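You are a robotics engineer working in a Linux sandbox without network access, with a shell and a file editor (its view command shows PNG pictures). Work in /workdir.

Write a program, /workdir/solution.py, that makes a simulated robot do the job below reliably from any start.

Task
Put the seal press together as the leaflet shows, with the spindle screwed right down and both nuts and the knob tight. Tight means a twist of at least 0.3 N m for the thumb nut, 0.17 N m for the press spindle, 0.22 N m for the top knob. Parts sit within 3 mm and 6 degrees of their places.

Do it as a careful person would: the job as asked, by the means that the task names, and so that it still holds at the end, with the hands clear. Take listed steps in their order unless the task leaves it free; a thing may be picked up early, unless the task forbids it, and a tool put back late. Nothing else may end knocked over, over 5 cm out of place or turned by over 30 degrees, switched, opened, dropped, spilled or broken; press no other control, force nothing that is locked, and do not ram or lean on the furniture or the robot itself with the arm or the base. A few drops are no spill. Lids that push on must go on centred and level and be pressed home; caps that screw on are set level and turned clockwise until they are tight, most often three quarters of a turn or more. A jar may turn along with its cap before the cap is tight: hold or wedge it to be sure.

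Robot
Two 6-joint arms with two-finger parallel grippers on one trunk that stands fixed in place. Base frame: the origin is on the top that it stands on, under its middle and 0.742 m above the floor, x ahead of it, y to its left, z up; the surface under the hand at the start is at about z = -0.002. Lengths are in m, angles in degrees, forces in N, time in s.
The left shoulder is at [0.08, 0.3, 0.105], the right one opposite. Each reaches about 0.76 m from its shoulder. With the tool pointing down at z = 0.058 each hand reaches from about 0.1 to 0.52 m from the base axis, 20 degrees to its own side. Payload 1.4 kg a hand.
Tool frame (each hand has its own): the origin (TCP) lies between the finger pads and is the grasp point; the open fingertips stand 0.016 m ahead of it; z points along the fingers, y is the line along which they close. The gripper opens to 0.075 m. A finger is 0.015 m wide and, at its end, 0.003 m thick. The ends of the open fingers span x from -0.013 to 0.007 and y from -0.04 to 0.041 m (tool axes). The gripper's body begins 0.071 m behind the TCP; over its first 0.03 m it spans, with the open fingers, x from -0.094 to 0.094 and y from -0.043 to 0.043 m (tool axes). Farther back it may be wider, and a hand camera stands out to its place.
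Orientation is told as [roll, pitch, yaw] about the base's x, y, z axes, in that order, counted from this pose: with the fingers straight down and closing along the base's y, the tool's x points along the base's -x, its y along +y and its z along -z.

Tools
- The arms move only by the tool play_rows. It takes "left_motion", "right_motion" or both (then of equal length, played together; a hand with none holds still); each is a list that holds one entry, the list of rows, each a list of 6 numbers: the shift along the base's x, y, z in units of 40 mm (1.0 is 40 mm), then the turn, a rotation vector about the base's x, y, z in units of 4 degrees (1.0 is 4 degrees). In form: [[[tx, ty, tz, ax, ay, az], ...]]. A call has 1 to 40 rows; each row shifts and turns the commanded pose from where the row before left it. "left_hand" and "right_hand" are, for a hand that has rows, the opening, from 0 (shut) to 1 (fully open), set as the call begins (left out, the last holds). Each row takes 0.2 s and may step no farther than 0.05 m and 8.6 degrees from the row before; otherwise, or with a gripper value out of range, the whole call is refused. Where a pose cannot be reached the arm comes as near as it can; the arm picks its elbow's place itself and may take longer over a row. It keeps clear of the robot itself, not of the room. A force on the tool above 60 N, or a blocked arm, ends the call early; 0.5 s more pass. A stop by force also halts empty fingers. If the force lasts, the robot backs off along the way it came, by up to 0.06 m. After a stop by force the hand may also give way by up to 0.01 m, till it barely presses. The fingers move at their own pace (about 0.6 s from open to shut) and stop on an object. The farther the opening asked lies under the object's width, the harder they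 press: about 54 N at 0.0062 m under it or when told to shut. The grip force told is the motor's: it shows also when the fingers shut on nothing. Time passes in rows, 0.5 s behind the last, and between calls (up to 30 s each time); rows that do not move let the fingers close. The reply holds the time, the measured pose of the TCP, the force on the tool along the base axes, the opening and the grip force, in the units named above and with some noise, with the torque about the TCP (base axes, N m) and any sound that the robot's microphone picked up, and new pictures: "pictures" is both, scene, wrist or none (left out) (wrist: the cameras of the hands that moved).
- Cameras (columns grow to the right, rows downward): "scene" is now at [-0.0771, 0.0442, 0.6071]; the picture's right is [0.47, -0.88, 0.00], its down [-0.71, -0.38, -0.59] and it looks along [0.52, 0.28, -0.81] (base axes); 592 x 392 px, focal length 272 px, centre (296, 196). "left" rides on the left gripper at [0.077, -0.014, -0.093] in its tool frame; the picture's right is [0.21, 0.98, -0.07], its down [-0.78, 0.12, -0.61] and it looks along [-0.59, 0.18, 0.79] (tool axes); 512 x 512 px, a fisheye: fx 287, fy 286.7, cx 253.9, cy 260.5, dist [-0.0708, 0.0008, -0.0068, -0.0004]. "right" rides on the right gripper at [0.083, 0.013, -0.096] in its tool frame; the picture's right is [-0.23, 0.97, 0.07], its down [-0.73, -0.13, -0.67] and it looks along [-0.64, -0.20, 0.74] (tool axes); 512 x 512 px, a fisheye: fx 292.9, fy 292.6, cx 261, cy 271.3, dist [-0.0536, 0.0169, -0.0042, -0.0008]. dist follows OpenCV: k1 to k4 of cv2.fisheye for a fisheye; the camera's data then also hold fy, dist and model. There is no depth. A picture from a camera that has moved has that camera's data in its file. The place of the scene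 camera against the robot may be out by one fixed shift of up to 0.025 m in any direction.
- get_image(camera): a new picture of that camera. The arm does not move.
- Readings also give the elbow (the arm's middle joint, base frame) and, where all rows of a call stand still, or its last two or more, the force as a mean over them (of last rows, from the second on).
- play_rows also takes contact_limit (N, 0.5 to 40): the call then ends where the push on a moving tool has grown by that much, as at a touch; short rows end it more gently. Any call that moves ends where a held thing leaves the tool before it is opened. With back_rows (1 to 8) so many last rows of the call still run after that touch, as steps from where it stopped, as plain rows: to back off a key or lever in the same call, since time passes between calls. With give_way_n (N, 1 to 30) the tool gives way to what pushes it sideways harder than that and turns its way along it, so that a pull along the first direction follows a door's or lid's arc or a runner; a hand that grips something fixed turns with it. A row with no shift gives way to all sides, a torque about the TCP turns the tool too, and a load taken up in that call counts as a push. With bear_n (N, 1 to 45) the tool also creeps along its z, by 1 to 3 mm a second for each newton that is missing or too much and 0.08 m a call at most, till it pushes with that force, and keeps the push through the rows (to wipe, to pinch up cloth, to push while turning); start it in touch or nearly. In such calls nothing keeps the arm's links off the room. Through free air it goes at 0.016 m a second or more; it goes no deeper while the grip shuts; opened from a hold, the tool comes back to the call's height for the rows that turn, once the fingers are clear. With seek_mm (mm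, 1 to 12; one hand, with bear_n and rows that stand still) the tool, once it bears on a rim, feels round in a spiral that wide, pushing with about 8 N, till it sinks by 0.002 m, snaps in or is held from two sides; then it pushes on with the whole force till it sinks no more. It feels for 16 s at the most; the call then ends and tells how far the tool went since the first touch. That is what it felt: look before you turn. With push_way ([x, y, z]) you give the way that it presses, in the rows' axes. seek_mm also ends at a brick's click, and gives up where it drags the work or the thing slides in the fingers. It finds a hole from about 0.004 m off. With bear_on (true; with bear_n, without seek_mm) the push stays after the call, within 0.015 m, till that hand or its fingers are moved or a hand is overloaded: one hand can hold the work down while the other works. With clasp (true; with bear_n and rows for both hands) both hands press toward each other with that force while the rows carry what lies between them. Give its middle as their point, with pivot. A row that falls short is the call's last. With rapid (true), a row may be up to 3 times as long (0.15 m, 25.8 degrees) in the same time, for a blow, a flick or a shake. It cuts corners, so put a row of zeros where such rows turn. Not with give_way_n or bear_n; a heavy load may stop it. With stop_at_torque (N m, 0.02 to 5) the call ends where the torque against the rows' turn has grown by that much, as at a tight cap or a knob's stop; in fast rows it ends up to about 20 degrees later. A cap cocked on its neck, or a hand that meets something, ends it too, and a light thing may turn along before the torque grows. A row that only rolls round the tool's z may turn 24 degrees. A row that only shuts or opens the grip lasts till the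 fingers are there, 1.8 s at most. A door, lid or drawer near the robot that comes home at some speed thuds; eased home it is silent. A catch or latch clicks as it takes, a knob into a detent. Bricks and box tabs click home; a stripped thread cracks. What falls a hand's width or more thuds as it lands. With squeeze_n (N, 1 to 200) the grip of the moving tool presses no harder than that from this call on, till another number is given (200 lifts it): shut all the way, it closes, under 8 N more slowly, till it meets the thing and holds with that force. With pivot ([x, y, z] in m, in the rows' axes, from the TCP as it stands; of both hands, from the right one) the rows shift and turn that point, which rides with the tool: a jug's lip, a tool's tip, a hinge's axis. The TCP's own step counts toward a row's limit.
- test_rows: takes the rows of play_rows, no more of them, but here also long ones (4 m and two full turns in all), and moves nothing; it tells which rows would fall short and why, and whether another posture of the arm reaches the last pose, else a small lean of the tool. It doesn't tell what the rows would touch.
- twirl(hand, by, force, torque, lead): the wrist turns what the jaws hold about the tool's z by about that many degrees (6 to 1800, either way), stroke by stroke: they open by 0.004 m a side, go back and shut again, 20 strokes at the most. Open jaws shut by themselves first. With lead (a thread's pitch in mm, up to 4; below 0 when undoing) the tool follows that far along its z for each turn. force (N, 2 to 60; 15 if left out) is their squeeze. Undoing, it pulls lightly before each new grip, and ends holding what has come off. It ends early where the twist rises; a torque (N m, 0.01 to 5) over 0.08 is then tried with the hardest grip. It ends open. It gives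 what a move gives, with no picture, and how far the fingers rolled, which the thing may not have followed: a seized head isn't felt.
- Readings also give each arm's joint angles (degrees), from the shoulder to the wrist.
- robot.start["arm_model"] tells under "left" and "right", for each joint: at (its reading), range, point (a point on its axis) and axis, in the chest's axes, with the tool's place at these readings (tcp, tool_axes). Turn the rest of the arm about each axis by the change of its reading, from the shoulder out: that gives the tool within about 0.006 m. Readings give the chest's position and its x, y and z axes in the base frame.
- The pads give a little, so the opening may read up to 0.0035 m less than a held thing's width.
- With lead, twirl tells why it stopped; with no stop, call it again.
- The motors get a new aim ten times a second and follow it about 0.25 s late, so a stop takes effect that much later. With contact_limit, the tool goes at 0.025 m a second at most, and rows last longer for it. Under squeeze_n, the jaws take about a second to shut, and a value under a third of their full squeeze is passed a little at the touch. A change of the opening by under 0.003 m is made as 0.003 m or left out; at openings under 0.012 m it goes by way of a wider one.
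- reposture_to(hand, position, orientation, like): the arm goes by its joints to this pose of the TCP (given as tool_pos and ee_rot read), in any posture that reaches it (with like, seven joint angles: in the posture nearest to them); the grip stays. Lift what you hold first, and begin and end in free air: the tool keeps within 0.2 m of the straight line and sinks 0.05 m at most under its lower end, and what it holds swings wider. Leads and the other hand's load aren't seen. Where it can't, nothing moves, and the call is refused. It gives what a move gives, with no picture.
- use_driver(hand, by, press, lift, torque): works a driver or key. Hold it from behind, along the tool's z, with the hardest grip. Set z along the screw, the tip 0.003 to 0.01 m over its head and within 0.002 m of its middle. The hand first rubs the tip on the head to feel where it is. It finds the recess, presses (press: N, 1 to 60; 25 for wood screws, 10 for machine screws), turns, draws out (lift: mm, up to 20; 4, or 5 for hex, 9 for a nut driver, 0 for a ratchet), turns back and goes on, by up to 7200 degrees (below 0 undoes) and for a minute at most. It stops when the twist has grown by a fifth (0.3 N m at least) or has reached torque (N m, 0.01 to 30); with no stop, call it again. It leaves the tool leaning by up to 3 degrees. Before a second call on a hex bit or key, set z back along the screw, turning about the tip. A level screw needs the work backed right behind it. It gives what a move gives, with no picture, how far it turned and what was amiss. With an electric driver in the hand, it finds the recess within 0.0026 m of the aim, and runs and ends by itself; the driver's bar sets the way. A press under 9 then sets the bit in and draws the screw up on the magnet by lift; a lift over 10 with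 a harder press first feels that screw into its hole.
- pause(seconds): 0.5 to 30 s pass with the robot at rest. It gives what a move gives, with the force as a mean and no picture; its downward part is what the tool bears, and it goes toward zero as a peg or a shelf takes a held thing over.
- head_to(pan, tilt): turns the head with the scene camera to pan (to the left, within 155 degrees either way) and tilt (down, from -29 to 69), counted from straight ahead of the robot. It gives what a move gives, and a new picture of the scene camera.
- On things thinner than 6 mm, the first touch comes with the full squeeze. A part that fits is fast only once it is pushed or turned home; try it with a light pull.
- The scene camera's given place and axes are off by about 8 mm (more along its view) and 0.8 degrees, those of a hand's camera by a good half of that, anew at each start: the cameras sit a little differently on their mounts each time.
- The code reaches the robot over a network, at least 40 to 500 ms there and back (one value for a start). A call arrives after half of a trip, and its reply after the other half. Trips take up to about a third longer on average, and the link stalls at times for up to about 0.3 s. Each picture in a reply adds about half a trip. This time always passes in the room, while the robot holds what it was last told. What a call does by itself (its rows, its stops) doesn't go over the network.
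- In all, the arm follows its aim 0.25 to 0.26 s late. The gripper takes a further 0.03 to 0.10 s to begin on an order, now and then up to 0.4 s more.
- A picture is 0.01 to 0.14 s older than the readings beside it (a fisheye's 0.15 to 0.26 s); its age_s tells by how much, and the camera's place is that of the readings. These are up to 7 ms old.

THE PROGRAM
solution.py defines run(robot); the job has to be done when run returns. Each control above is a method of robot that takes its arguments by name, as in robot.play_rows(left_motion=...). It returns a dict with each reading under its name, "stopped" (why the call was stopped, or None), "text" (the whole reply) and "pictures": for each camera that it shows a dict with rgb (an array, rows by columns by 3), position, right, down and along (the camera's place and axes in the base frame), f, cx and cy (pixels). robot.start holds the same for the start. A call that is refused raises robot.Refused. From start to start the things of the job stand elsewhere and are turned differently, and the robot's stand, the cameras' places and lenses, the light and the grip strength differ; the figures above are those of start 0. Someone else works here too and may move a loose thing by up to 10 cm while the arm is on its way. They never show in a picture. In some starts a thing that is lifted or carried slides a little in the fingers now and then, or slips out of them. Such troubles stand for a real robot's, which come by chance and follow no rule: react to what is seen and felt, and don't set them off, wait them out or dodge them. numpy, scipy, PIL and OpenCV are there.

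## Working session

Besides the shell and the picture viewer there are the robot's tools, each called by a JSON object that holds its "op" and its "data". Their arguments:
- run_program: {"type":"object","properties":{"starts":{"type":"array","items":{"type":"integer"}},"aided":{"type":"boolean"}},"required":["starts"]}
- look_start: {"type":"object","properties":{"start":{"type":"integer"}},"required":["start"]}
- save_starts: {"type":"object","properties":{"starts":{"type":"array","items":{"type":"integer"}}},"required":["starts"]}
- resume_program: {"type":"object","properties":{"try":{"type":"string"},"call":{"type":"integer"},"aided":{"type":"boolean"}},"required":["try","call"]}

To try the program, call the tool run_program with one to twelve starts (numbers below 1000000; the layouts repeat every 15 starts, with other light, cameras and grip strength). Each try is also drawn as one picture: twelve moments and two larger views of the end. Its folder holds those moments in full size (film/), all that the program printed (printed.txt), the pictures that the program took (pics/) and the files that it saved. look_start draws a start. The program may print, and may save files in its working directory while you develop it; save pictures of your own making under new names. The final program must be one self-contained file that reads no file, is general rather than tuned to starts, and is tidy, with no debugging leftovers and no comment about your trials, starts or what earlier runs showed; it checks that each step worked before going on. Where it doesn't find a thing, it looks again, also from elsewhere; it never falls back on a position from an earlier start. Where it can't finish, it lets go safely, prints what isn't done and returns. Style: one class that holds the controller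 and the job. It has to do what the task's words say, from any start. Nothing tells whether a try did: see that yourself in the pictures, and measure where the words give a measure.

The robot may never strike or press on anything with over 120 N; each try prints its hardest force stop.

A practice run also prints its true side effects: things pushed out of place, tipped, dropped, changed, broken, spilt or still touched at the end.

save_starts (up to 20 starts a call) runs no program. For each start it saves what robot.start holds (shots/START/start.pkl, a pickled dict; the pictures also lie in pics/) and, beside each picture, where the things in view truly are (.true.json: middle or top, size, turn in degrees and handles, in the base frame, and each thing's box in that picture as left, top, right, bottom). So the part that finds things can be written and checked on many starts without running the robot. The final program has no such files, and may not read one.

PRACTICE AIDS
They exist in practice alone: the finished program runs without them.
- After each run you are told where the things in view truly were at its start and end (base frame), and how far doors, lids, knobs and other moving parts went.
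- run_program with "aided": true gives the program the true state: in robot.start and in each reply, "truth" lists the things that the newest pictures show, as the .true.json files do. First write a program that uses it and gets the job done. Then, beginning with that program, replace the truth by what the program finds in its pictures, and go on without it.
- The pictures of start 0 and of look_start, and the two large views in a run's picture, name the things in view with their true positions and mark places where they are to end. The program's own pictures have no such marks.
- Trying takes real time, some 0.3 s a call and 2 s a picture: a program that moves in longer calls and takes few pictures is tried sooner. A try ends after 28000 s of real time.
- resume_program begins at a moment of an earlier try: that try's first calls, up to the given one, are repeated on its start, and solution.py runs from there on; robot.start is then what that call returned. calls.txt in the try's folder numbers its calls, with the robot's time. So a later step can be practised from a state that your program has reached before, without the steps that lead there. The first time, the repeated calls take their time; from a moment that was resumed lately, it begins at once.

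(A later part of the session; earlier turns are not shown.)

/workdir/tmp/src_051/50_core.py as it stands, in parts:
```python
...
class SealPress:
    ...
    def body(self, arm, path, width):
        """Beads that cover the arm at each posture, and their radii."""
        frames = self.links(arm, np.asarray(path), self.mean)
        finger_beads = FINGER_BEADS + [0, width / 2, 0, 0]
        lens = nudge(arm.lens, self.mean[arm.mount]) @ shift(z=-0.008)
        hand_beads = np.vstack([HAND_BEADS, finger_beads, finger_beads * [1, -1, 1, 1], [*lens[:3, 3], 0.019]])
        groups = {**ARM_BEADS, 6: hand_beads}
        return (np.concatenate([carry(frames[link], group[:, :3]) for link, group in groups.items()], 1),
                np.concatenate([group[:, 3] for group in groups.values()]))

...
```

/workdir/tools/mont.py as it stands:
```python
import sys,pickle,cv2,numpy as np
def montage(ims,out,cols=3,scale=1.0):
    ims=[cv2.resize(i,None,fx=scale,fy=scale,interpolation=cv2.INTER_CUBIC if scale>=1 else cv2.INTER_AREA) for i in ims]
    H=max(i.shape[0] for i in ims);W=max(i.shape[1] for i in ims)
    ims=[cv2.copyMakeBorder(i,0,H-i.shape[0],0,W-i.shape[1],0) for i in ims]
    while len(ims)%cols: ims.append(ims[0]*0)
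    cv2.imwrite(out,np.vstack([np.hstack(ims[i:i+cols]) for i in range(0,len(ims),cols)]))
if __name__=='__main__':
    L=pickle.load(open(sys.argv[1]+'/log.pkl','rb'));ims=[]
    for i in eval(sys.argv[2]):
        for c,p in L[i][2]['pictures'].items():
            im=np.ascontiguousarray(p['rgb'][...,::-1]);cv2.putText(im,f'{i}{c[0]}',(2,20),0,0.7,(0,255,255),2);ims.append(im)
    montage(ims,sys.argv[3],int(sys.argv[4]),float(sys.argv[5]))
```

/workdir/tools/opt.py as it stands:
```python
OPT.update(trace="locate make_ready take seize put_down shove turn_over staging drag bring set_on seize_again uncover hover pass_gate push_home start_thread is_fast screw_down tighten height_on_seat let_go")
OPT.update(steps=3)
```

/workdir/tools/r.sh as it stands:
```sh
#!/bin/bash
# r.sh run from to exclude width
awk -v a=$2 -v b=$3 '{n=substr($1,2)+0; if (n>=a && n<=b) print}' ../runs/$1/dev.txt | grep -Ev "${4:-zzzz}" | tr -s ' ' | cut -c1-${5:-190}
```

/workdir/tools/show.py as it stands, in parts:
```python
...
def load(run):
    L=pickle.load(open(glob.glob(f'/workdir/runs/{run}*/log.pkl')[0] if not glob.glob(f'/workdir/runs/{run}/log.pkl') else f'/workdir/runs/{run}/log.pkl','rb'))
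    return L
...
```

```bash
cd /workdir/tools && ./r.sh 059_start179 0 100 "see (cand|base|nut|knob|fly|block|spindle|die|plate|bridge)|hover|fingers" 200 | head -60; python - <<'E'
from show import *
L=load('059_start179')
for i,(n,k,r) in enumerate(L[:45]):
    print(i,n,round(r['time']),np.round(r['left_force'],0),np.round(r['right_force'],0),np.round(r['left_tool_pos'],2),list(r['pictures']))
E
```

```text
[0 223s] resumed /workdir/runs/058_start179/mark_0143_recovered.pkl 0.0003162277660168382
[0 223s] === MARK sleeve cpu 1 wall 0
[0 223s] k 1.0011 table [-2.96] base [311.58 150.97 -3.66] 41.75
[0 223s] left off [0.01 -0.51 -0.32 4.9 1.35 -1.3] shift [19.5 -1.89 -1.59] give [0.09 0.13 0.32 1.48] play [-0.03 0.01 -0.03 0.01 0.03 0.02] mount [-2.92 -0.17 -3.55 0.25 -0.33 0.16]
[0 223s] > height_on_seat sleeve 62
[0 223s] < height_on_seat None w 39.0 F [-0.8 0.4 1.1] M [0.05 -0.08 -0.01] tcp [70.4 -90.5 62.3] [-0.021 -0.092 0.011] yaw -91.0 tilt 0
[0 223s] > make_ready sleeve 62
[0 223s] > locate sleeve
[2 228s] FOUND sleeve True face 0 sc 0.99 col 0.42 len 175 chi 3 [-19. -98. 23.] err [1.9 -6.1 4.4] true [-0.021 -0.092 0.011] yaw -91.0 tilt 0
[5 240s] see sleeve OK sc 0.91 sh 1.00 len 136 d 0.26 chi 1 [-0.5 -0.1 0.7 0.1 0.9 0.1] err [0.8 -0.9 2.6] true [0.265 0.111 0.033] yaw 73.0 tilt 0
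[7 247s] see sleeve OK sc 0.95 sh 1.00 len 133 d 0.25 chi 0 [0.4 0. -0.1 0.4 -0.7 -0.4] err [0.8 -1. 2.6] true [0.265 0.111 0.033] yaw 73.0 tilt 0
[9 250s] see sleeve OK sc 0.95 sh 1.00 len 151 d 0.22 chi 0 [0.3 0.3 -0.5 0.3 -0.2 -0.2] err [0.9 -1. 2.6] true [0.265 0.111 0.033] yaw 73.0 tilt 0
[11 255s] see sleeve OK sc 0.89 sh 1.00 len 160 d 0.21 chi 1 [-0.5 -0.5 0.6 -0.2 0.8 0.3] err [0.8 -1. 2.6] true [0.265 0.111 0.033] yaw 73.0 tilt 0
[13 259s] see sleeve OK sc 0.90 sh 1.00 len 147 d 0.25 chi 1 [0.1 0.3 -0.1 0.2 0.3 -0.4] err [0.9 -0.9 2.6] true [0.265 0.111 0.033] yaw 73.0 tilt 0
[15 264s] FOUND sleeve True face 0 sc 0.97 col 0.66 len 255 chi 2 [-17. -94. 23.] err [4.1 -2.4 4.4] true [-0.021 -0.092 0.011] yaw -91.0 tilt 0
[15 264s] < locate None w 75.0 F [-0.3 -0.1 -1.2] M [0.0 -0.01 -0.05] tcp [163.2 350.3 180.7] [-0.021 -0.092 0.011] yaw -91.0 tilt 0
[15 264s] < make_ready [-0. 0. 33.] w 75.0 F [-0.3 -0.1 -1.2] M [0.0 -0.01 -0.05] tcp [163.2 350.3 180.7] [-0.021 -0.092 0.011] yaw -91.0 tilt 0
[15 264s] > take left sleeve [-0. 0. 33.]
[15 264s] > seize left sleeve [-0. 0. 33.]
[51 316s] see sleeve OK sc 0.95 sh 1.00 len 273 d 0.17 chi 7 [-4.9 -3.5 4.2 -0.6 0.2 0.4] err [1.9 -4.1 5.1] true [-0.021 -0.092 0.011] yaw -91.0 tilt 0
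[53 319s] see sleeve OK sc 0.97 sh 1.00 len 281 d 0.17 chi 2 [-1.7 -0.7 2.6 -0.4 -0. 0.] err [1.4 -4.2 5.7] true [-0.021 -0.092 0.011] yaw -91.0 tilt 0
[57 324s] < seize None w 24.3 F [0.8 5.4 0.8] M [0.0 0.08 -0.02] tcp [-22. -98.3 32.6] part [-414.4 34.1 2.9] tilt [0.1 0.] yaw -40.2 [-0.021 -0.094 0.011] yaw -91.0 tilt 0
[59 327s] see sleeve held OK sc 0.80 sh 0.65 len 205 d 0.15 chi 1 [-1.3 -0.2 1.3 -0.3 0. -0.] err [2. -4.2 7.] true [-0.021 -0.093 0.046] yaw -91.0 tilt 0
[59 327s] < take None w 24.3 F [-0.6 -0.4 -1.8] M [-0.03 0.06 0.01] tcp [-20.8 -97. 68.7] part [-412.9 34.6 39.2] tilt [0.1 -0.1] yaw -40.3 [-0.021 -0.093 0.046] yaw -91.0 tilt 0
[59 327s] > bring sleeve 62 [-0. 0. 33.]
[61 333s] see sleeve held OK sc 0.77 sh 0.64 len 202 d 0.15 chi 1 [-0.8 -0. 1.2 0. -0.2 0.] err [0.2 -1.3 2.3] true [0.36 0.195 0.13] yaw -81.0 tilt 0
[61 333s] see sleeve OK sc 0.95 sh 1.00 len 130 d 0.23 chi 1 [-0.1 -0.4 -0.3 -1.1 0.5 0.2] err [1.6 -0.6 2.9] true [0.265 0.111 0.033] yaw 73.0 tilt 0
[61 333s] < bring [62. 0. 22.] w 24.3 F [4.6 -1.2 1.7] M [0.0 0.07 0.06] tcp [358.8 194. 148.6] part [64.9 0.2 119.3] tilt [-0.5 -0.] yaw -30.2 [0.36 0.195 0.13] yaw -81.0 tilt 0
[61 333s] > set_on sleeve [62. 0. 22.]
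[61 333s] > pass_gate left [62. 0. 22.] 0.1089
[63 336s] see sleeve held OK sc 0.83 sh 0.64 len 202 d 0.15 chi 1 [-0.7 -0.1 1.1 0. -0.2 -0.] err [0.7 1.3 2.8] true [0.358 0.189 0.124] yaw -81.0 tilt 1
[63 336s] see sleeve OK sc 0.96 sh 1.00 len 133 d 0.23 chi 1 [-0. -0.4 -0.4 -1. 0.3 0.8] err [1.5 -0.6 2.8] true [0.265 0.111 0.033] yaw 73.0 tilt 0
[65 339s] see sleeve held OK sc 0.85 sh 0.66 len 206 d 0.15 chi 1 [-0.7 -0.1 1. -0.1 -0.2 0.] err [0.8 0.2 3.4] true [0.358 0.193 0.124] yaw -81.0 tilt 0
[65 339s] see sleeve OK sc 0.97 sh 1.00 len 134 d 0.23 chi 1 [0. -0.4 -0.4 -0.8 0.2 0.7] err [1.5 -0.6 2.8] true [0.265 0.111 0.033] yaw 73.0 tilt 0
[70 344s] < pass_gate [62. 0. 22.] w 24.3 F [4.0 -2.0 1.3] M [-0.02 0.05 0.01] tcp [356.3 192.6 133.2] part [61.6 0.8 104.3] tilt [-0.1 -0.1] yaw -30.2 [0.358 0.193 0.115] yaw -81.0 tilt 0
[70 344s] > pass_gate left [62. 0. 22.] 0.0840
[72 347s] see sleeve held OK sc 0.83 sh 0.64 len 202 d 0.15 chi 0 [-0.1 -0. 0.4 -0. -0.4 -0.] err [0.6 -0. 3.3] true [0.359 0.193 0.099] yaw -81.0 tilt 0
[72 347s] see sleeve OK sc 0.97 sh 1.00 len 153 d 0.20 chi 1 [-0. -0.3 -0.3 -0.7 0.3 0.1] err [1.5 -0.5 2.8] true [0.265 0.111 0.033] yaw 73.0 tilt 0
[74 350s] see sleeve held OK sc 0.81 sh 0.66 len 208 d 0.15 chi 0 [-0. 0. 0.2 0.1 -0.3 0.] err [0.5 -0.6 3.] true [0.358 0.193 0.097] yaw -81.0 tilt 0
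[74 350s] see sleeve OK sc 0.94 sh 1.00 len 156 d 0.20 chi 0 [-0. -0.3 -0.2 -0.6 0.1 1.2] err [1.5 -0.5 2.7] true [0.265 0.111 0.033] yaw 73.0 tilt 0
[78 355s] < pass_gate [62. 0. 22.] w 24.3 F [3.8 -3.2 1.8] M [0.0 0.03 0.02] tcp [356.3 193.6 106.7] part [62.4 1.4 77.9] tilt [-0.4 0.] yaw -30.2 [0.358 0.193 0.088] yaw -81.0 tilt 0
[78 355s] > push_home left [62. 0. 22.]
[92 371s] < push_home None w 24.3 F [3.8 -2.2 10.8] M [0.19 0.19 -0.04] tcp [355.5 192.5 50.1] part [61.1 1.2 21.3] tilt [-0.4 -0.1] yaw -30.3 [0.358 0.193 0.033] yaw -81.0 tilt 0
[92 371s] > let_go left True 0.0300
[94 373s] < let_go None w 36.3 F [0.6 -0.4 -2.1] M [-0.05 -0.04 0.05] tcp [356.4 193.6 78.8]
[94 373s] < set_on None w 36.3 F [0.6 -0.4 -2.1] M [-0.05 -0.04 0.05] tcp [356.4 193.6 78.8] [0.358 0.192 0.033] yaw -81.0 tilt 0
[94 373s] > height_on_seat sleeve 62
[96 376s] see sleeve OK sc 0.93 sh 1.00 len 206 d 0.18 chi 1 [0.2 -0.6 0.1 -0. -0.6 -0.] err [0.7 -0. 2.7] true [0.358 0.192 0.033] yaw -81.0 tilt 0
[96 376s] < height_on_seat 0.0001 w 75.0 F [4.2 -1.0 1.4] M [0.04 0.04 0.04] tcp [358.6 191.7 92.7] [0.358 0.192 0.033] yaw -81.0 tilt 0
[96 376s] === MARK plate cpu 15 wall 141
[96 376s] k 1.0001 table [-2.73] base [312.26 151.31 -3.43] 41.63
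[96 376s] left off [-0.09 -0.55 -0.34 4.94 1.37 -1.3] shift [20.5 -1.14 -1.54] give [0.09 0.14 0.32 1.33] play [-0.02 -0.03 -0.04 0. 0.04 0.02] mount [-2.94 -0.2 -3.26 0.23 -0.33 0.15]
[96 376s] right off [0.14 0.58 0. 2.29 0.84 -2.58] shift [13.17 -0.49 2.32] give [-0.03 0.17 0.33 1.96] play [0. 0.01 0.02 -0.04 0.02 -0.05] mount [2.51 -7.03 -5.46 -0.06 0.09 -0.2]
[96 376s] Traceback (most recent call last):
 File "solution.py", line 2195, in run
 job.work()
 ~~~~~~~~^^
 File "solution.py", line 1965, in work
 self.step(*self.open_steps()[0])
 ~~~~~~~~~^^^^^^^^^^^^^^^^^^^^^^^
0 start 223 [-1.  0.  1.] [ 0. -1.  1.] [ 0.05 -0.11  0.07] ['left']
1 play_rows 227 [-0. -3.  2.] [ 1. -0.  1.] [ 0.05 -0.11  0.12] []
2 play_rows 228 [-1. -2.  0.] [0. 0. 2.] [ 0.05 -0.11  0.12] ['left']
3 play_rows 235 [1. 0. 1.] [ 1. -1.  2.] [0.16 0.36 0.18] []
4 play_rows 239 [0. 1. 1.] [-2. -3. -2.] [0.16 0.36 0.18] []
5 play_rows 240 [ 0. -0. -1.] [-1. -1. -1.] [0.16 0.36 0.18] ['right']
6 play_rows 246 [ 0. -1. -1.] [4. 5. 3.] [0.16 0.36 0.18] []
7 play_rows 247 [-0. -0.  0.] [2. 4. 2.] [0.16 0.36 0.18] ['right']
8 play_rows 249 [ 0. -1. -1.] [-2. -3. -1.] [0.16 0.36 0.18] []
9 play_rows 250 [ 0. -1. -1.] [-2. -3. -0.] [0.16 0.36 0.18] ['right']
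10 play_rows 254 [ 0. -1. -1.] [0. 0. 0.] [0.16 0.36 0.18] []
11 play_rows 255 [-0. -0. -0.] [-2. -4. -2.] [0.16 0.36 0.18] ['right']
12 play_rows 258 [-0. -1. -1.] [-2. -6. -2.] [0.16 0.36 0.18] []
13 play_rows 259 [-1. -0. -1.] [-3. -6. -3.] [0.16 0.36 0.18] ['right']
14 play_rows 263 [-1. -1. -1.] [-1.  1.  1.] [0.16 0.36 0.18] []
15 play_rows 264 [-0. -0. -1.] [-0.  2.  1.] [0.16 0.36 0.18] ['right']
16 play_rows 274 [ 0. -0. -1.] [ 1.  0. -1.] [0.16 0.36 0.18] []
17 play_rows 276 [-2. -0. -2.] [ 0.  0. -1.] [0.18 0.35 0.19] []
18 play_rows 277 [-1. -1. -3.] [ 1.  2. -1.] [0.2  0.34 0.19] []
19 play_rows 278 [-1. -0. -4.] [ 0.  1. -0.] [0.21 0.33 0.19] []
20 play_rows 279 [-2.  0. -2.] [ 0.  1. -0.] [0.23 0.31 0.19] []
21 play_rows 280 [-2. -0. -3.] [ 0.  1. -0.] [0.24 0.29 0.19] []
22 play_rows 282 [-2.  1. -2.] [-0.  1. -0.] [0.25 0.27 0.19] []
23 play_rows 283 [-3. -0. -3.] [ 0.  1. -1.] [0.26 0.25 0.19] []
24 play_rows 284 [-2.  1. -2.] [ 0.  1. -1.] [0.27 0.22 0.19] []
25 play_rows 285 [-2.  2. -3.] [ 1.  1. -1.] [0.27 0.2  0.19] []
26 play_rows 287 [-2.  1. -2.] [ 1.  0. -1.] [0.27 0.18 0.19] []
27 play_rows 288 [-2.  2. -2.] [ 0.  1. -1.] [0.27 0.16 0.19] []
28 play_rows 289 [-2.  2. -2.] [ 0.  1. -1.] [0.27 0.13 0.19] []
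29 play_rows 290 [-2.  2. -3.] [1. 2. 0.] [0.26 0.11 0.18] []
30 play_rows 291 [-3.  2. -2.] [ 0.  2. -1.] [0.26 0.09 0.18] []
31 play_rows 292 [-2.  2. -3.] [ 0.  2. -1.] [0.25 0.07 0.18] []
32 play_rows 294 [-2.  3. -2.] [ 1.  1. -1.] [0.24 0.05 0.17] []
33 play_rows 295 [-2.  2. -1.] [-0.  2. -0.] [0.22 0.03 0.17] []
34 play_rows 296 [-2.  4. -3.] [ 0.  1. -0.] [0.21 0.01 0.17] []
35 play_rows 297 [-2.  3. -3.] [-0.  1. -1.] [ 0.2  -0.    0.16] []
36 play_rows 298 [-2.  4. -2.] [ 1.  0. -0.] [ 0.18 -0.02  0.16] []
37 play_rows 299 [-2.  4. -3.] [ 0.  0. -1.] [ 0.17 -0.04  0.16] []
38 play_rows 300 [-1.  5. -3.] [ 1.  1. -1.] [ 0.15 -0.05  0.15] []
39 play_rows 302 [-1.  4. -3.] [-0.  0. -1.] [ 0.13 -0.06  0.15] []
40 play_rows 303 [-2.  5. -2.] [ 1.  2. -0.] [ 0.11 -0.07  0.14] []
41 play_rows 304 [-2.  4. -2.] [ 0.  1. -1.] [ 0.09 -0.08  0.14] []
42 play_rows 305 [-0.  4. -2.] [ 0.  1. -0.] [ 0.07 -0.09  0.13] []
43 play_rows 306 [ 0.  5. -2.] [ 1.  1. -1.] [ 0.05 -0.1   0.13] []
44 play_rows 308 [-1.  5. -2.] [-0.  1. -1.] [ 0.03 -0.1   0.12] []
```

View /workdir/runs/059_start179/film.png

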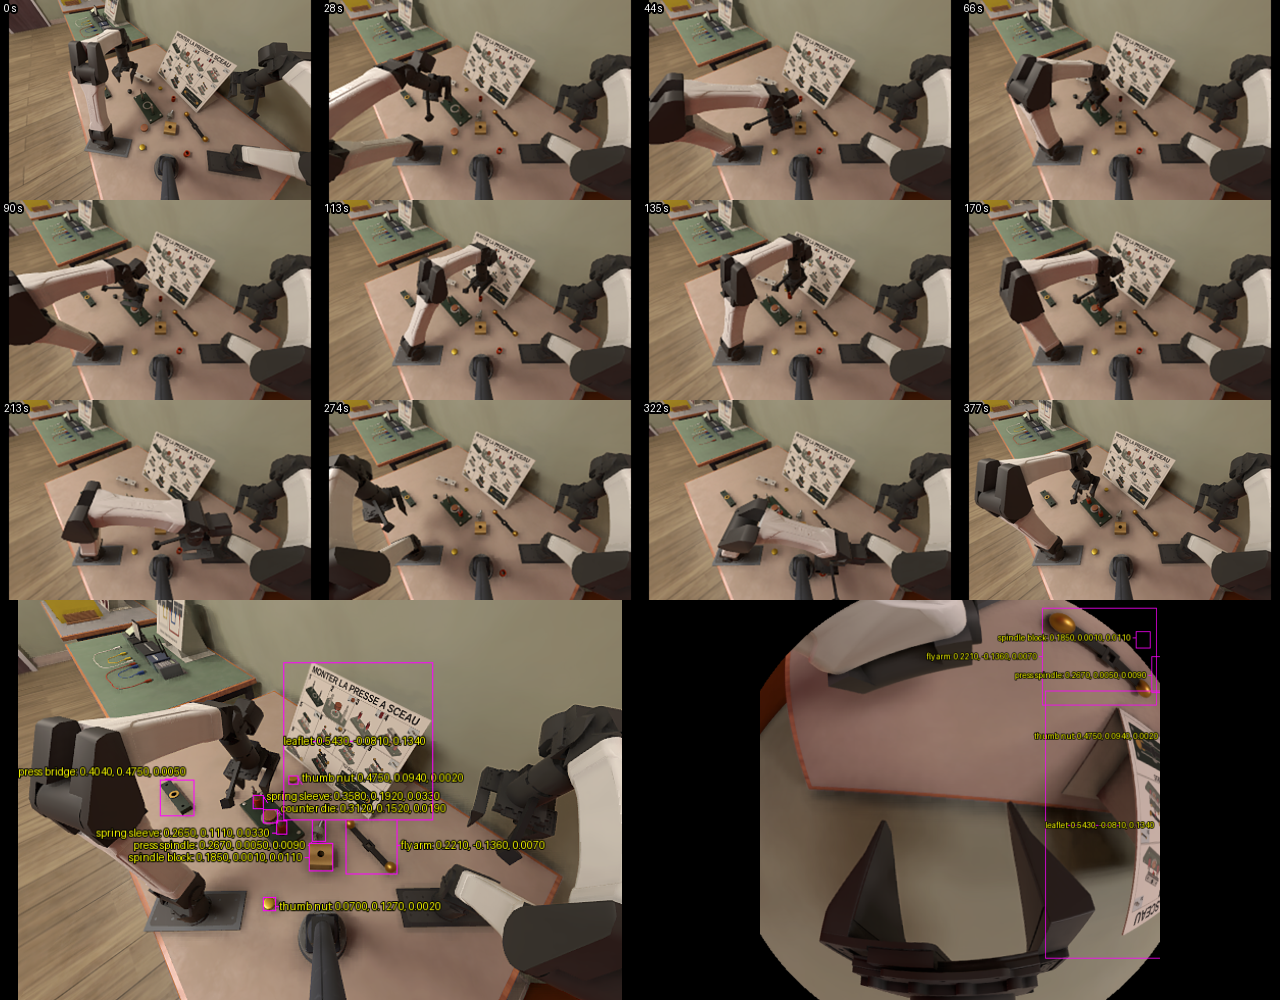

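```bash
cd /workdir && sed -i '/steps=3/d' tools/opt.py && cat tools/cmpg.py && cat tools/lf3.py && ls tmp/*.pkl | head -20; df -h /workdir | tail -1
```

```text
import sys,time
import sol
sys.modules['solution']=sol
from replay import *
import io,contextlib
res={}
for run in ['052_start166','052_start175']+[d.split('/')[-1] for d in sorted(glob.glob('/workdir/runs/048_start*'))]:
    L=load(run); t0=time.process_time()
    for f in sorted(glob.glob(f'/workdir/runs/{run}/mark_*.pkl')):
        if 'recovered' in f or 'end' in f: continue
        j=SealPress.__new__(SealPress); j.__dict__.update(pickle.load(open(f,'rb'))[1]); j.done=set(j.done); j.reply=L[int(f.split('_')[-2])][2]; j.snags=[]
        kind,x=j.open_steps()[0]
        ts=[t for t in j.things if t.kind==kind and not t.fitted]
        if not ts: continue
        t=min(ts,key=lambda t:norm(j.middle(t)-j.middle(j.base)))
        g=j.choose_grasp(t,j.place(t),x); s=None
        if g is None:
            m=j.staging(t,x); s=m and (m[0].hand,m[1].round(2).tolist(),m[2][:3,3].round(2).tolist())
        res[run,f.split('mark_')[1]]=(None if g is None else g.round(2).tolist(),s, None if g is None else int(j.rate_seats(t,j.seats(kind,x),g).argmin()))
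    print(run,round(time.process_time()-t0,1),end='; ',flush=True)
pickle.dump(res,open(f'/workdir/tmp/{sys.argv[1]}.pkl','wb'))
import sys,re
import sol
sys.modules['solution']=sol
from replay import *
for d in sorted(glob.glob('/workdir/runs/04[0-9]_*/dev.txt')+glob.glob('/workdir/runs/05*/dev.txt')):
    run=d.split('/')[-2]; ev=[(int(l[1:].split()[0]),l.split('TROUBLE')[1].strip()) for l in open(d) if 'TROUBLE' in l and 'met something' in l]
    if not ev: continue
    L=load(run)
    for i,txt in ev:
        fs=[f for f in glob.glob(f'/workdir/runs/{run}/mark_*.pkl') if int(f.split('_')[-2])>=i]
        j=SealPress.__new__(SealPress); j.__dict__.update(pickle.load(open(min(fs),'rb'))[1])
        print(run,i,txt[:90])
        for n in (i-2,i-1,i):
            hand=[h for h in HANDS if h+'_motion' in L[n][1]][0]; arm=j.arms[HANDS.index(hand)]; r=L[n][2]
            q=solve_joints(shift(*-arm.foot)@told_tool(r,hand)); pts,rad=j.body(arm,[q],r[hand+'_grip_width']); out=[]
            for name,S in [(t.kind,j.solids([t])) for t in j.things]+[('leaflet',j.leaflet_and_wall()),('furn',j.furniture),('table',moved(TABLE,shift(z=j.table_height)))]:
                x=room_between(pts[0][:,None],rad[:,None],S); out.append((float(round(x.min()/MM,1)),name,int(x.argmin())))
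            print('    ',r[hand+'_force'],r[hand+'_ft_torque'],r[hand+'_tool_pos'],sorted(out)[:2])
tmp/base0.pkl
tmp/base1.pkl
tmp/bases.pkl
tmp/cal.pkl
tmp/dies.pkl
tmp/dies2.pkl
tmp/dt0.pkl
tmp/dt1.pkl
tmp/ee0.pkl
tmp/ee1.pkl
tmp/g_new.pkl
tmp/g_old.pkl
tmp/hw0.pkl
tmp/hw1.pkl
tmp/paints.pkl
tmp/paints2.pkl
tmp/parts1.pkl
tmp/rows.pkl
tmp/sp.pkl
tmp/sp0.pkl
/dev/vda        252G   23G   59G  28% /
```

```bash
cd /workdir/tools && export OMP_NUM_THREADS=1 OPENBLAS_NUM_THREADS=1 && (python lf3.py 2>&1 | cut -c1-200 | tail -50) ; python cmpg.py g_19 >/dev/null; sed -i 's/\[\*lens\[:3, 3\], 0.019\]/[*lens[:3, 3], 0.022]/' ../src/50_core.py; (cd ..; ./build.sh); python cmpg.py g_22 >/dev/null; python - <<'E'
import pickle,numpy as np
a,b=(pickle.load(open(f'/workdir/tmp/{n}.pkl','rb')) for n in('g_19','g_22'))
print(len(a))
for k in a:
    if a[k]!=b[k]:print(k,'grasp' if a[k][0] else 'stage' if a[k][1] else 'none','->','grasp' if b[k][0] else 'stage' if b[k][1] else 'none',a[k][0]==b[k][0],a[k][2],b[k][2])
E
```

```text
     [-0.7, 1.1, 1.8] [0.04, 0.05, 0.02] [0.0446, -0.1195, 0.2184] [(37.4, 'furn', 0), (40.0, 'base', 0)]
     [-0.6, 0.5, 1.9] [0.03, 0.07, 0.06] [0.0446, -0.1195, 0.2183] [(37.4, 'furn', 0), (40.0, 'base', 0)]
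042_start89 506 the fingers met something at the nut @ fit>take>seize>reach_for
     [0.0, 1.7, 0.6] [0.02, -0.03, -0.03] [0.0485, 0.1028, 0.0445] [(15.2, 'furn', 130), (17.2, 'nut', 87)]
     [-1.5, 1.2, 0.6] [0.03, -0.02, 0.02] [0.0485, 0.1028, 0.0445] [(15.2, 'furn', 130), (17.2, 'nut', 87)]
     [-1.0, 1.1, -0.2] [0.04, -0.03, 0.02] [0.0485, 0.1028, 0.0445] [(15.2, 'furn', 130), (17.2, 'nut', 87)]
042_start91 624 the fingers met something at the spindle @ fit>prepare>make_ready>take>seize>reach_for
     [0.6, 0.3, 0.9] [0.02, 0.07, -0.03] [0.5085, -0.1064, 0.0371] [(-0.7, 'bridge', 130), (6.5, 'spindle', 32)]
     [8.9, 4.0, 10.2] [-0.73, 1.64, -0.08] [0.508, -0.1059, 0.0298] [(-0.7, 'bridge', 130), (6.6, 'spindle', 87)]
     [10.5, 5.2, 14.9] [-1.14, 2.46, -0.12] [0.5083, -0.1056, 0.029] [(-0.4, 'bridge', 130), (6.5, 'spindle', 87)]
043_start113 1106 the right arm met something @ fit>prepare>make_ready>turn_over>move_by>glide
     [-3.6, -1.6, -1.1] [0.06, -0.03, -0.02] [0.3908, -0.2886, 0.0122] [(2.0, 'table', 32), (3.7, 'bridge', 10)]
     [-7.4, -20.3, -9.1] [-0.02, -0.58, 1.2] [0.3977, -0.2777, 0.0426] [(-1.2, 'bridge', 30), (6.1, 'nut', 30)]
     [3.8, 1.8, -0.9] [0.01, 0.03, 0.03] [0.3901, -0.2821, 0.0323] [(-1.8, 'bridge', 30), (9.0, 'plate', 130)]
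043_start113 1135 the right arm met something @ fit>prepare>make_ready>turn_over>move_by>glide
     [-0.2, -1.8, -1.8] [0.11, -0.1, 0.13] [0.3917, -0.2891, 0.0113] [(-4.9, 'fly arm', 87), (0.9, 'table', 38)]
     [2.7, -22.3, -15.1] [-0.19, -0.97, 2.05] [0.4092, -0.2831, 0.0415] [(-0.6, 'plate', 130), (1.5, 'bridge', 130)]
     [0.1, -11.7, -0.6] [0.29, -0.03, 0.32] [0.4034, -0.2876, 0.0309] [(2.8, 'plate', 130), (4.8, 'fly arm', 32)]
046_start134 152 the fingers met something at the sleeve @ fit>take>seize>reach_for
     [1.2, 4.0, -2.9] [-0.02, 0.07, -0.01] [0.0448, -0.1198, 0.2068] [(39.7, 'furn', 0), (40.0, 'base', 0)]
     [1.0, 4.5, -2.6] [-0.04, 0.04, -0.01] [0.0448, -0.1198, 0.2068] [(39.7, 'furn', 0), (40.0, 'base', 0)]
     [-0.6, 4.1, -1.8] [-0.05, 0.02, 0.01] [0.0448, -0.1198, 0.2068] [(39.7, 'furn', 0), (40.0, 'base', 0)]
046_start134 1062 the left arm met something @ fit>set_on>start_thread>hover>settle>glide
     [-2.0, -1.9, 2.8] [0.24, 0.12, -0.06] [0.3129, 0.1432, 0.1718] [(18.4, 'spindle', 81), (21.6, 'fly arm', 38)]
     [0.2, 0.3, 22.3] [0.3, 0.4, -0.11] [0.3127, 0.1433, 0.1705] [(17.1, 'spindle', 81), (20.0, 'fly arm', 38)]
     [-3.0, 2.8, 2.2] [-0.1, 0.0, -0.02] [0.3117, 0.1412, 0.1716] [(17.6, 'spindle', 32), (21.1, 'fly arm', 38)]
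048_start149 203 the fingers met something at the sleeve @ fit>take>seize>reach_for
     [0.3, 1.9, 2.0] [0.1, 0.01, -0.01] [0.1618, -0.1011, 0.056] [(7.9, 'furn', 130), (13.9, 'sleeve', 81)]
     [0.7, 1.0, 1.4] [0.05, -0.02, -0.03] [0.1618, -0.1011, 0.056] [(7.9, 'furn', 130), (13.9, 'sleeve', 81)]
     [0.1, 1.4, 1.6] [0.05, -0.02, 0.05] [0.1618, -0.1011, 0.056] [(7.9, 'furn', 130), (13.9, 'sleeve', 81)]
048_start149 221 the fingers met something at the sleeve @ fit>take>seize>reach_for
     [-0.1, -0.2, 1.7] [0.03, 0.02, 0.05] [0.1607, -0.0963, 0.0558] [(9.0, 'furn', 130), (12.7, 'sleeve', 81)]
     [-1.3, 0.0, 1.9] [0.07, 0.01, 0.05] [0.1607, -0.0963, 0.0558] [(9.0, 'furn', 130), (12.7, 'sleeve', 81)]
     [-0.1, -0.1, 2.4] [0.08, 0.02, 0.06] [0.1607, -0.0963, 0.0558] [(9.0, 'furn', 130), (12.7, 'sleeve', 81)]
048_start149 291 the fingers met something at the sleeve @ fit>take>seize>reach_for
     [0.3, -0.3, 1.5] [0.03, 0.01, -0.01] [0.0655, -0.0629, 0.067] [(6.2, 'furn', 16), (19.5, 'sleeve', 32)]
     [-0.6, -0.5, 1.8] [0.05, -0.04, -0.04] [0.0655, -0.0629, 0.067] [(6.2, 'furn', 16), (19.5, 'sleeve', 32)]
     [0.4, -0.5, 1.2] [0.06, 0.01, -0.05] [0.0655, -0.0629, 0.067] [(6.2, 'furn', 16), (19.5, 'sleeve', 32)]
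052_start166 622 the right arm met something @ fit>prepare>make_ready>take>seize>reach_for>close_in>glide
     [-0.9, -1.4, 0.9] [0.03, 0.09, 0.0] [0.5093, -0.1048, 0.0349] [(-1.6, 'bridge', 130), (6.4, 'spindle', 81)]
     [11.6, 4.2, 15.3] [-1.03, 2.61, 0.0] [0.5083, -0.1027, 0.0296] [(-0.7, 'bridge', 130), (3.8, 'spindle', 87)]
     [2.5, 1.4, -1.6] [-0.01, -0.04, -0.03] [0.5104, -0.1048, 0.0344] [(-1.1, 'bridge', 130), (6.7, 'spindle', 81)]
052_start166 641 the fingers met something at the spindle @ fit>prepare>make_ready>take>seize>reach_for
     [5.4, 1.3, 1.8] [-0.06, 0.02, -0.09] [0.5078, -0.1049, 0.04] [(-2.5, 'bridge', 130), (7.9, 'spindle', 81)]
     [-0.5, -0.5, 1.4] [-0.02, 0.04, 0.02] [0.5091, -0.104, 0.0348] [(-1.0, 'bridge', 130), (6.4, 'spindle', 81)]
     [1.2, 1.0, 8.1] [-0.33, 1.08, 0.1] [0.5102, -0.1024, 0.029] [(0.9, 'bridge', 130), (5.2, 'spindle', 87)]
058_start181 78 the fingers met something at the die @ fit>take>seize>reach_for
     [1.1, 2.5, 1.1] [-0.05, 0.04, 0.03] [0.0722, 0.1575, 0.0731] [(21.6, 'furn', 0), (30.5, 'die', 32)]
     [0.9, 3.0, 2.4] [-0.01, 0.04, 0.0] [0.0722, 0.1575, 0.0731] [(21.6, 'furn', 0), (30.5, 'die', 32)]
     [0.7, 3.2, 1.4] [-0.06, 0.04, 0.06] [0.0722, 0.1575, 0.0731] [(21.6, 'furn', 0), (30.5, 'die', 32)]
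140
('052_start175', '0015_die.pkl') grasp -> grasp False 22 23
('048_start140', '0428_nut.pkl') grasp -> grasp False 17 17
('048_start146', '0533_nut.pkl') stage -> stage True None None
('048_start146', '0721_spindle.pkl') stage -> stage True None None
('048_start147', '0467_nut.pkl') grasp -> grasp False 16 15
('048_start147', '0550_spindle.pkl') stage -> stage True None None
('048_start149', '0169_sleeve.pkl') grasp -> grasp False 23 8
```

```bash
cd /workdir && sed -i 's/\[\*lens\[:3, 3\], 0.022\]/[*lens[:3, 3], 0.021]/' src/50_core.py && ./build.sh && cat tools/opt.py && awk 'length>120' tmp/final.py | wc -l && du -sh runs
```

```text
OPT.update(trace="locate make_ready take seize put_down shove turn_over staging drag bring set_on seize_again uncover hover pass_gate push_home start_thread is_fast screw_down tighten height_on_seat let_go")
0
20G	runs
```

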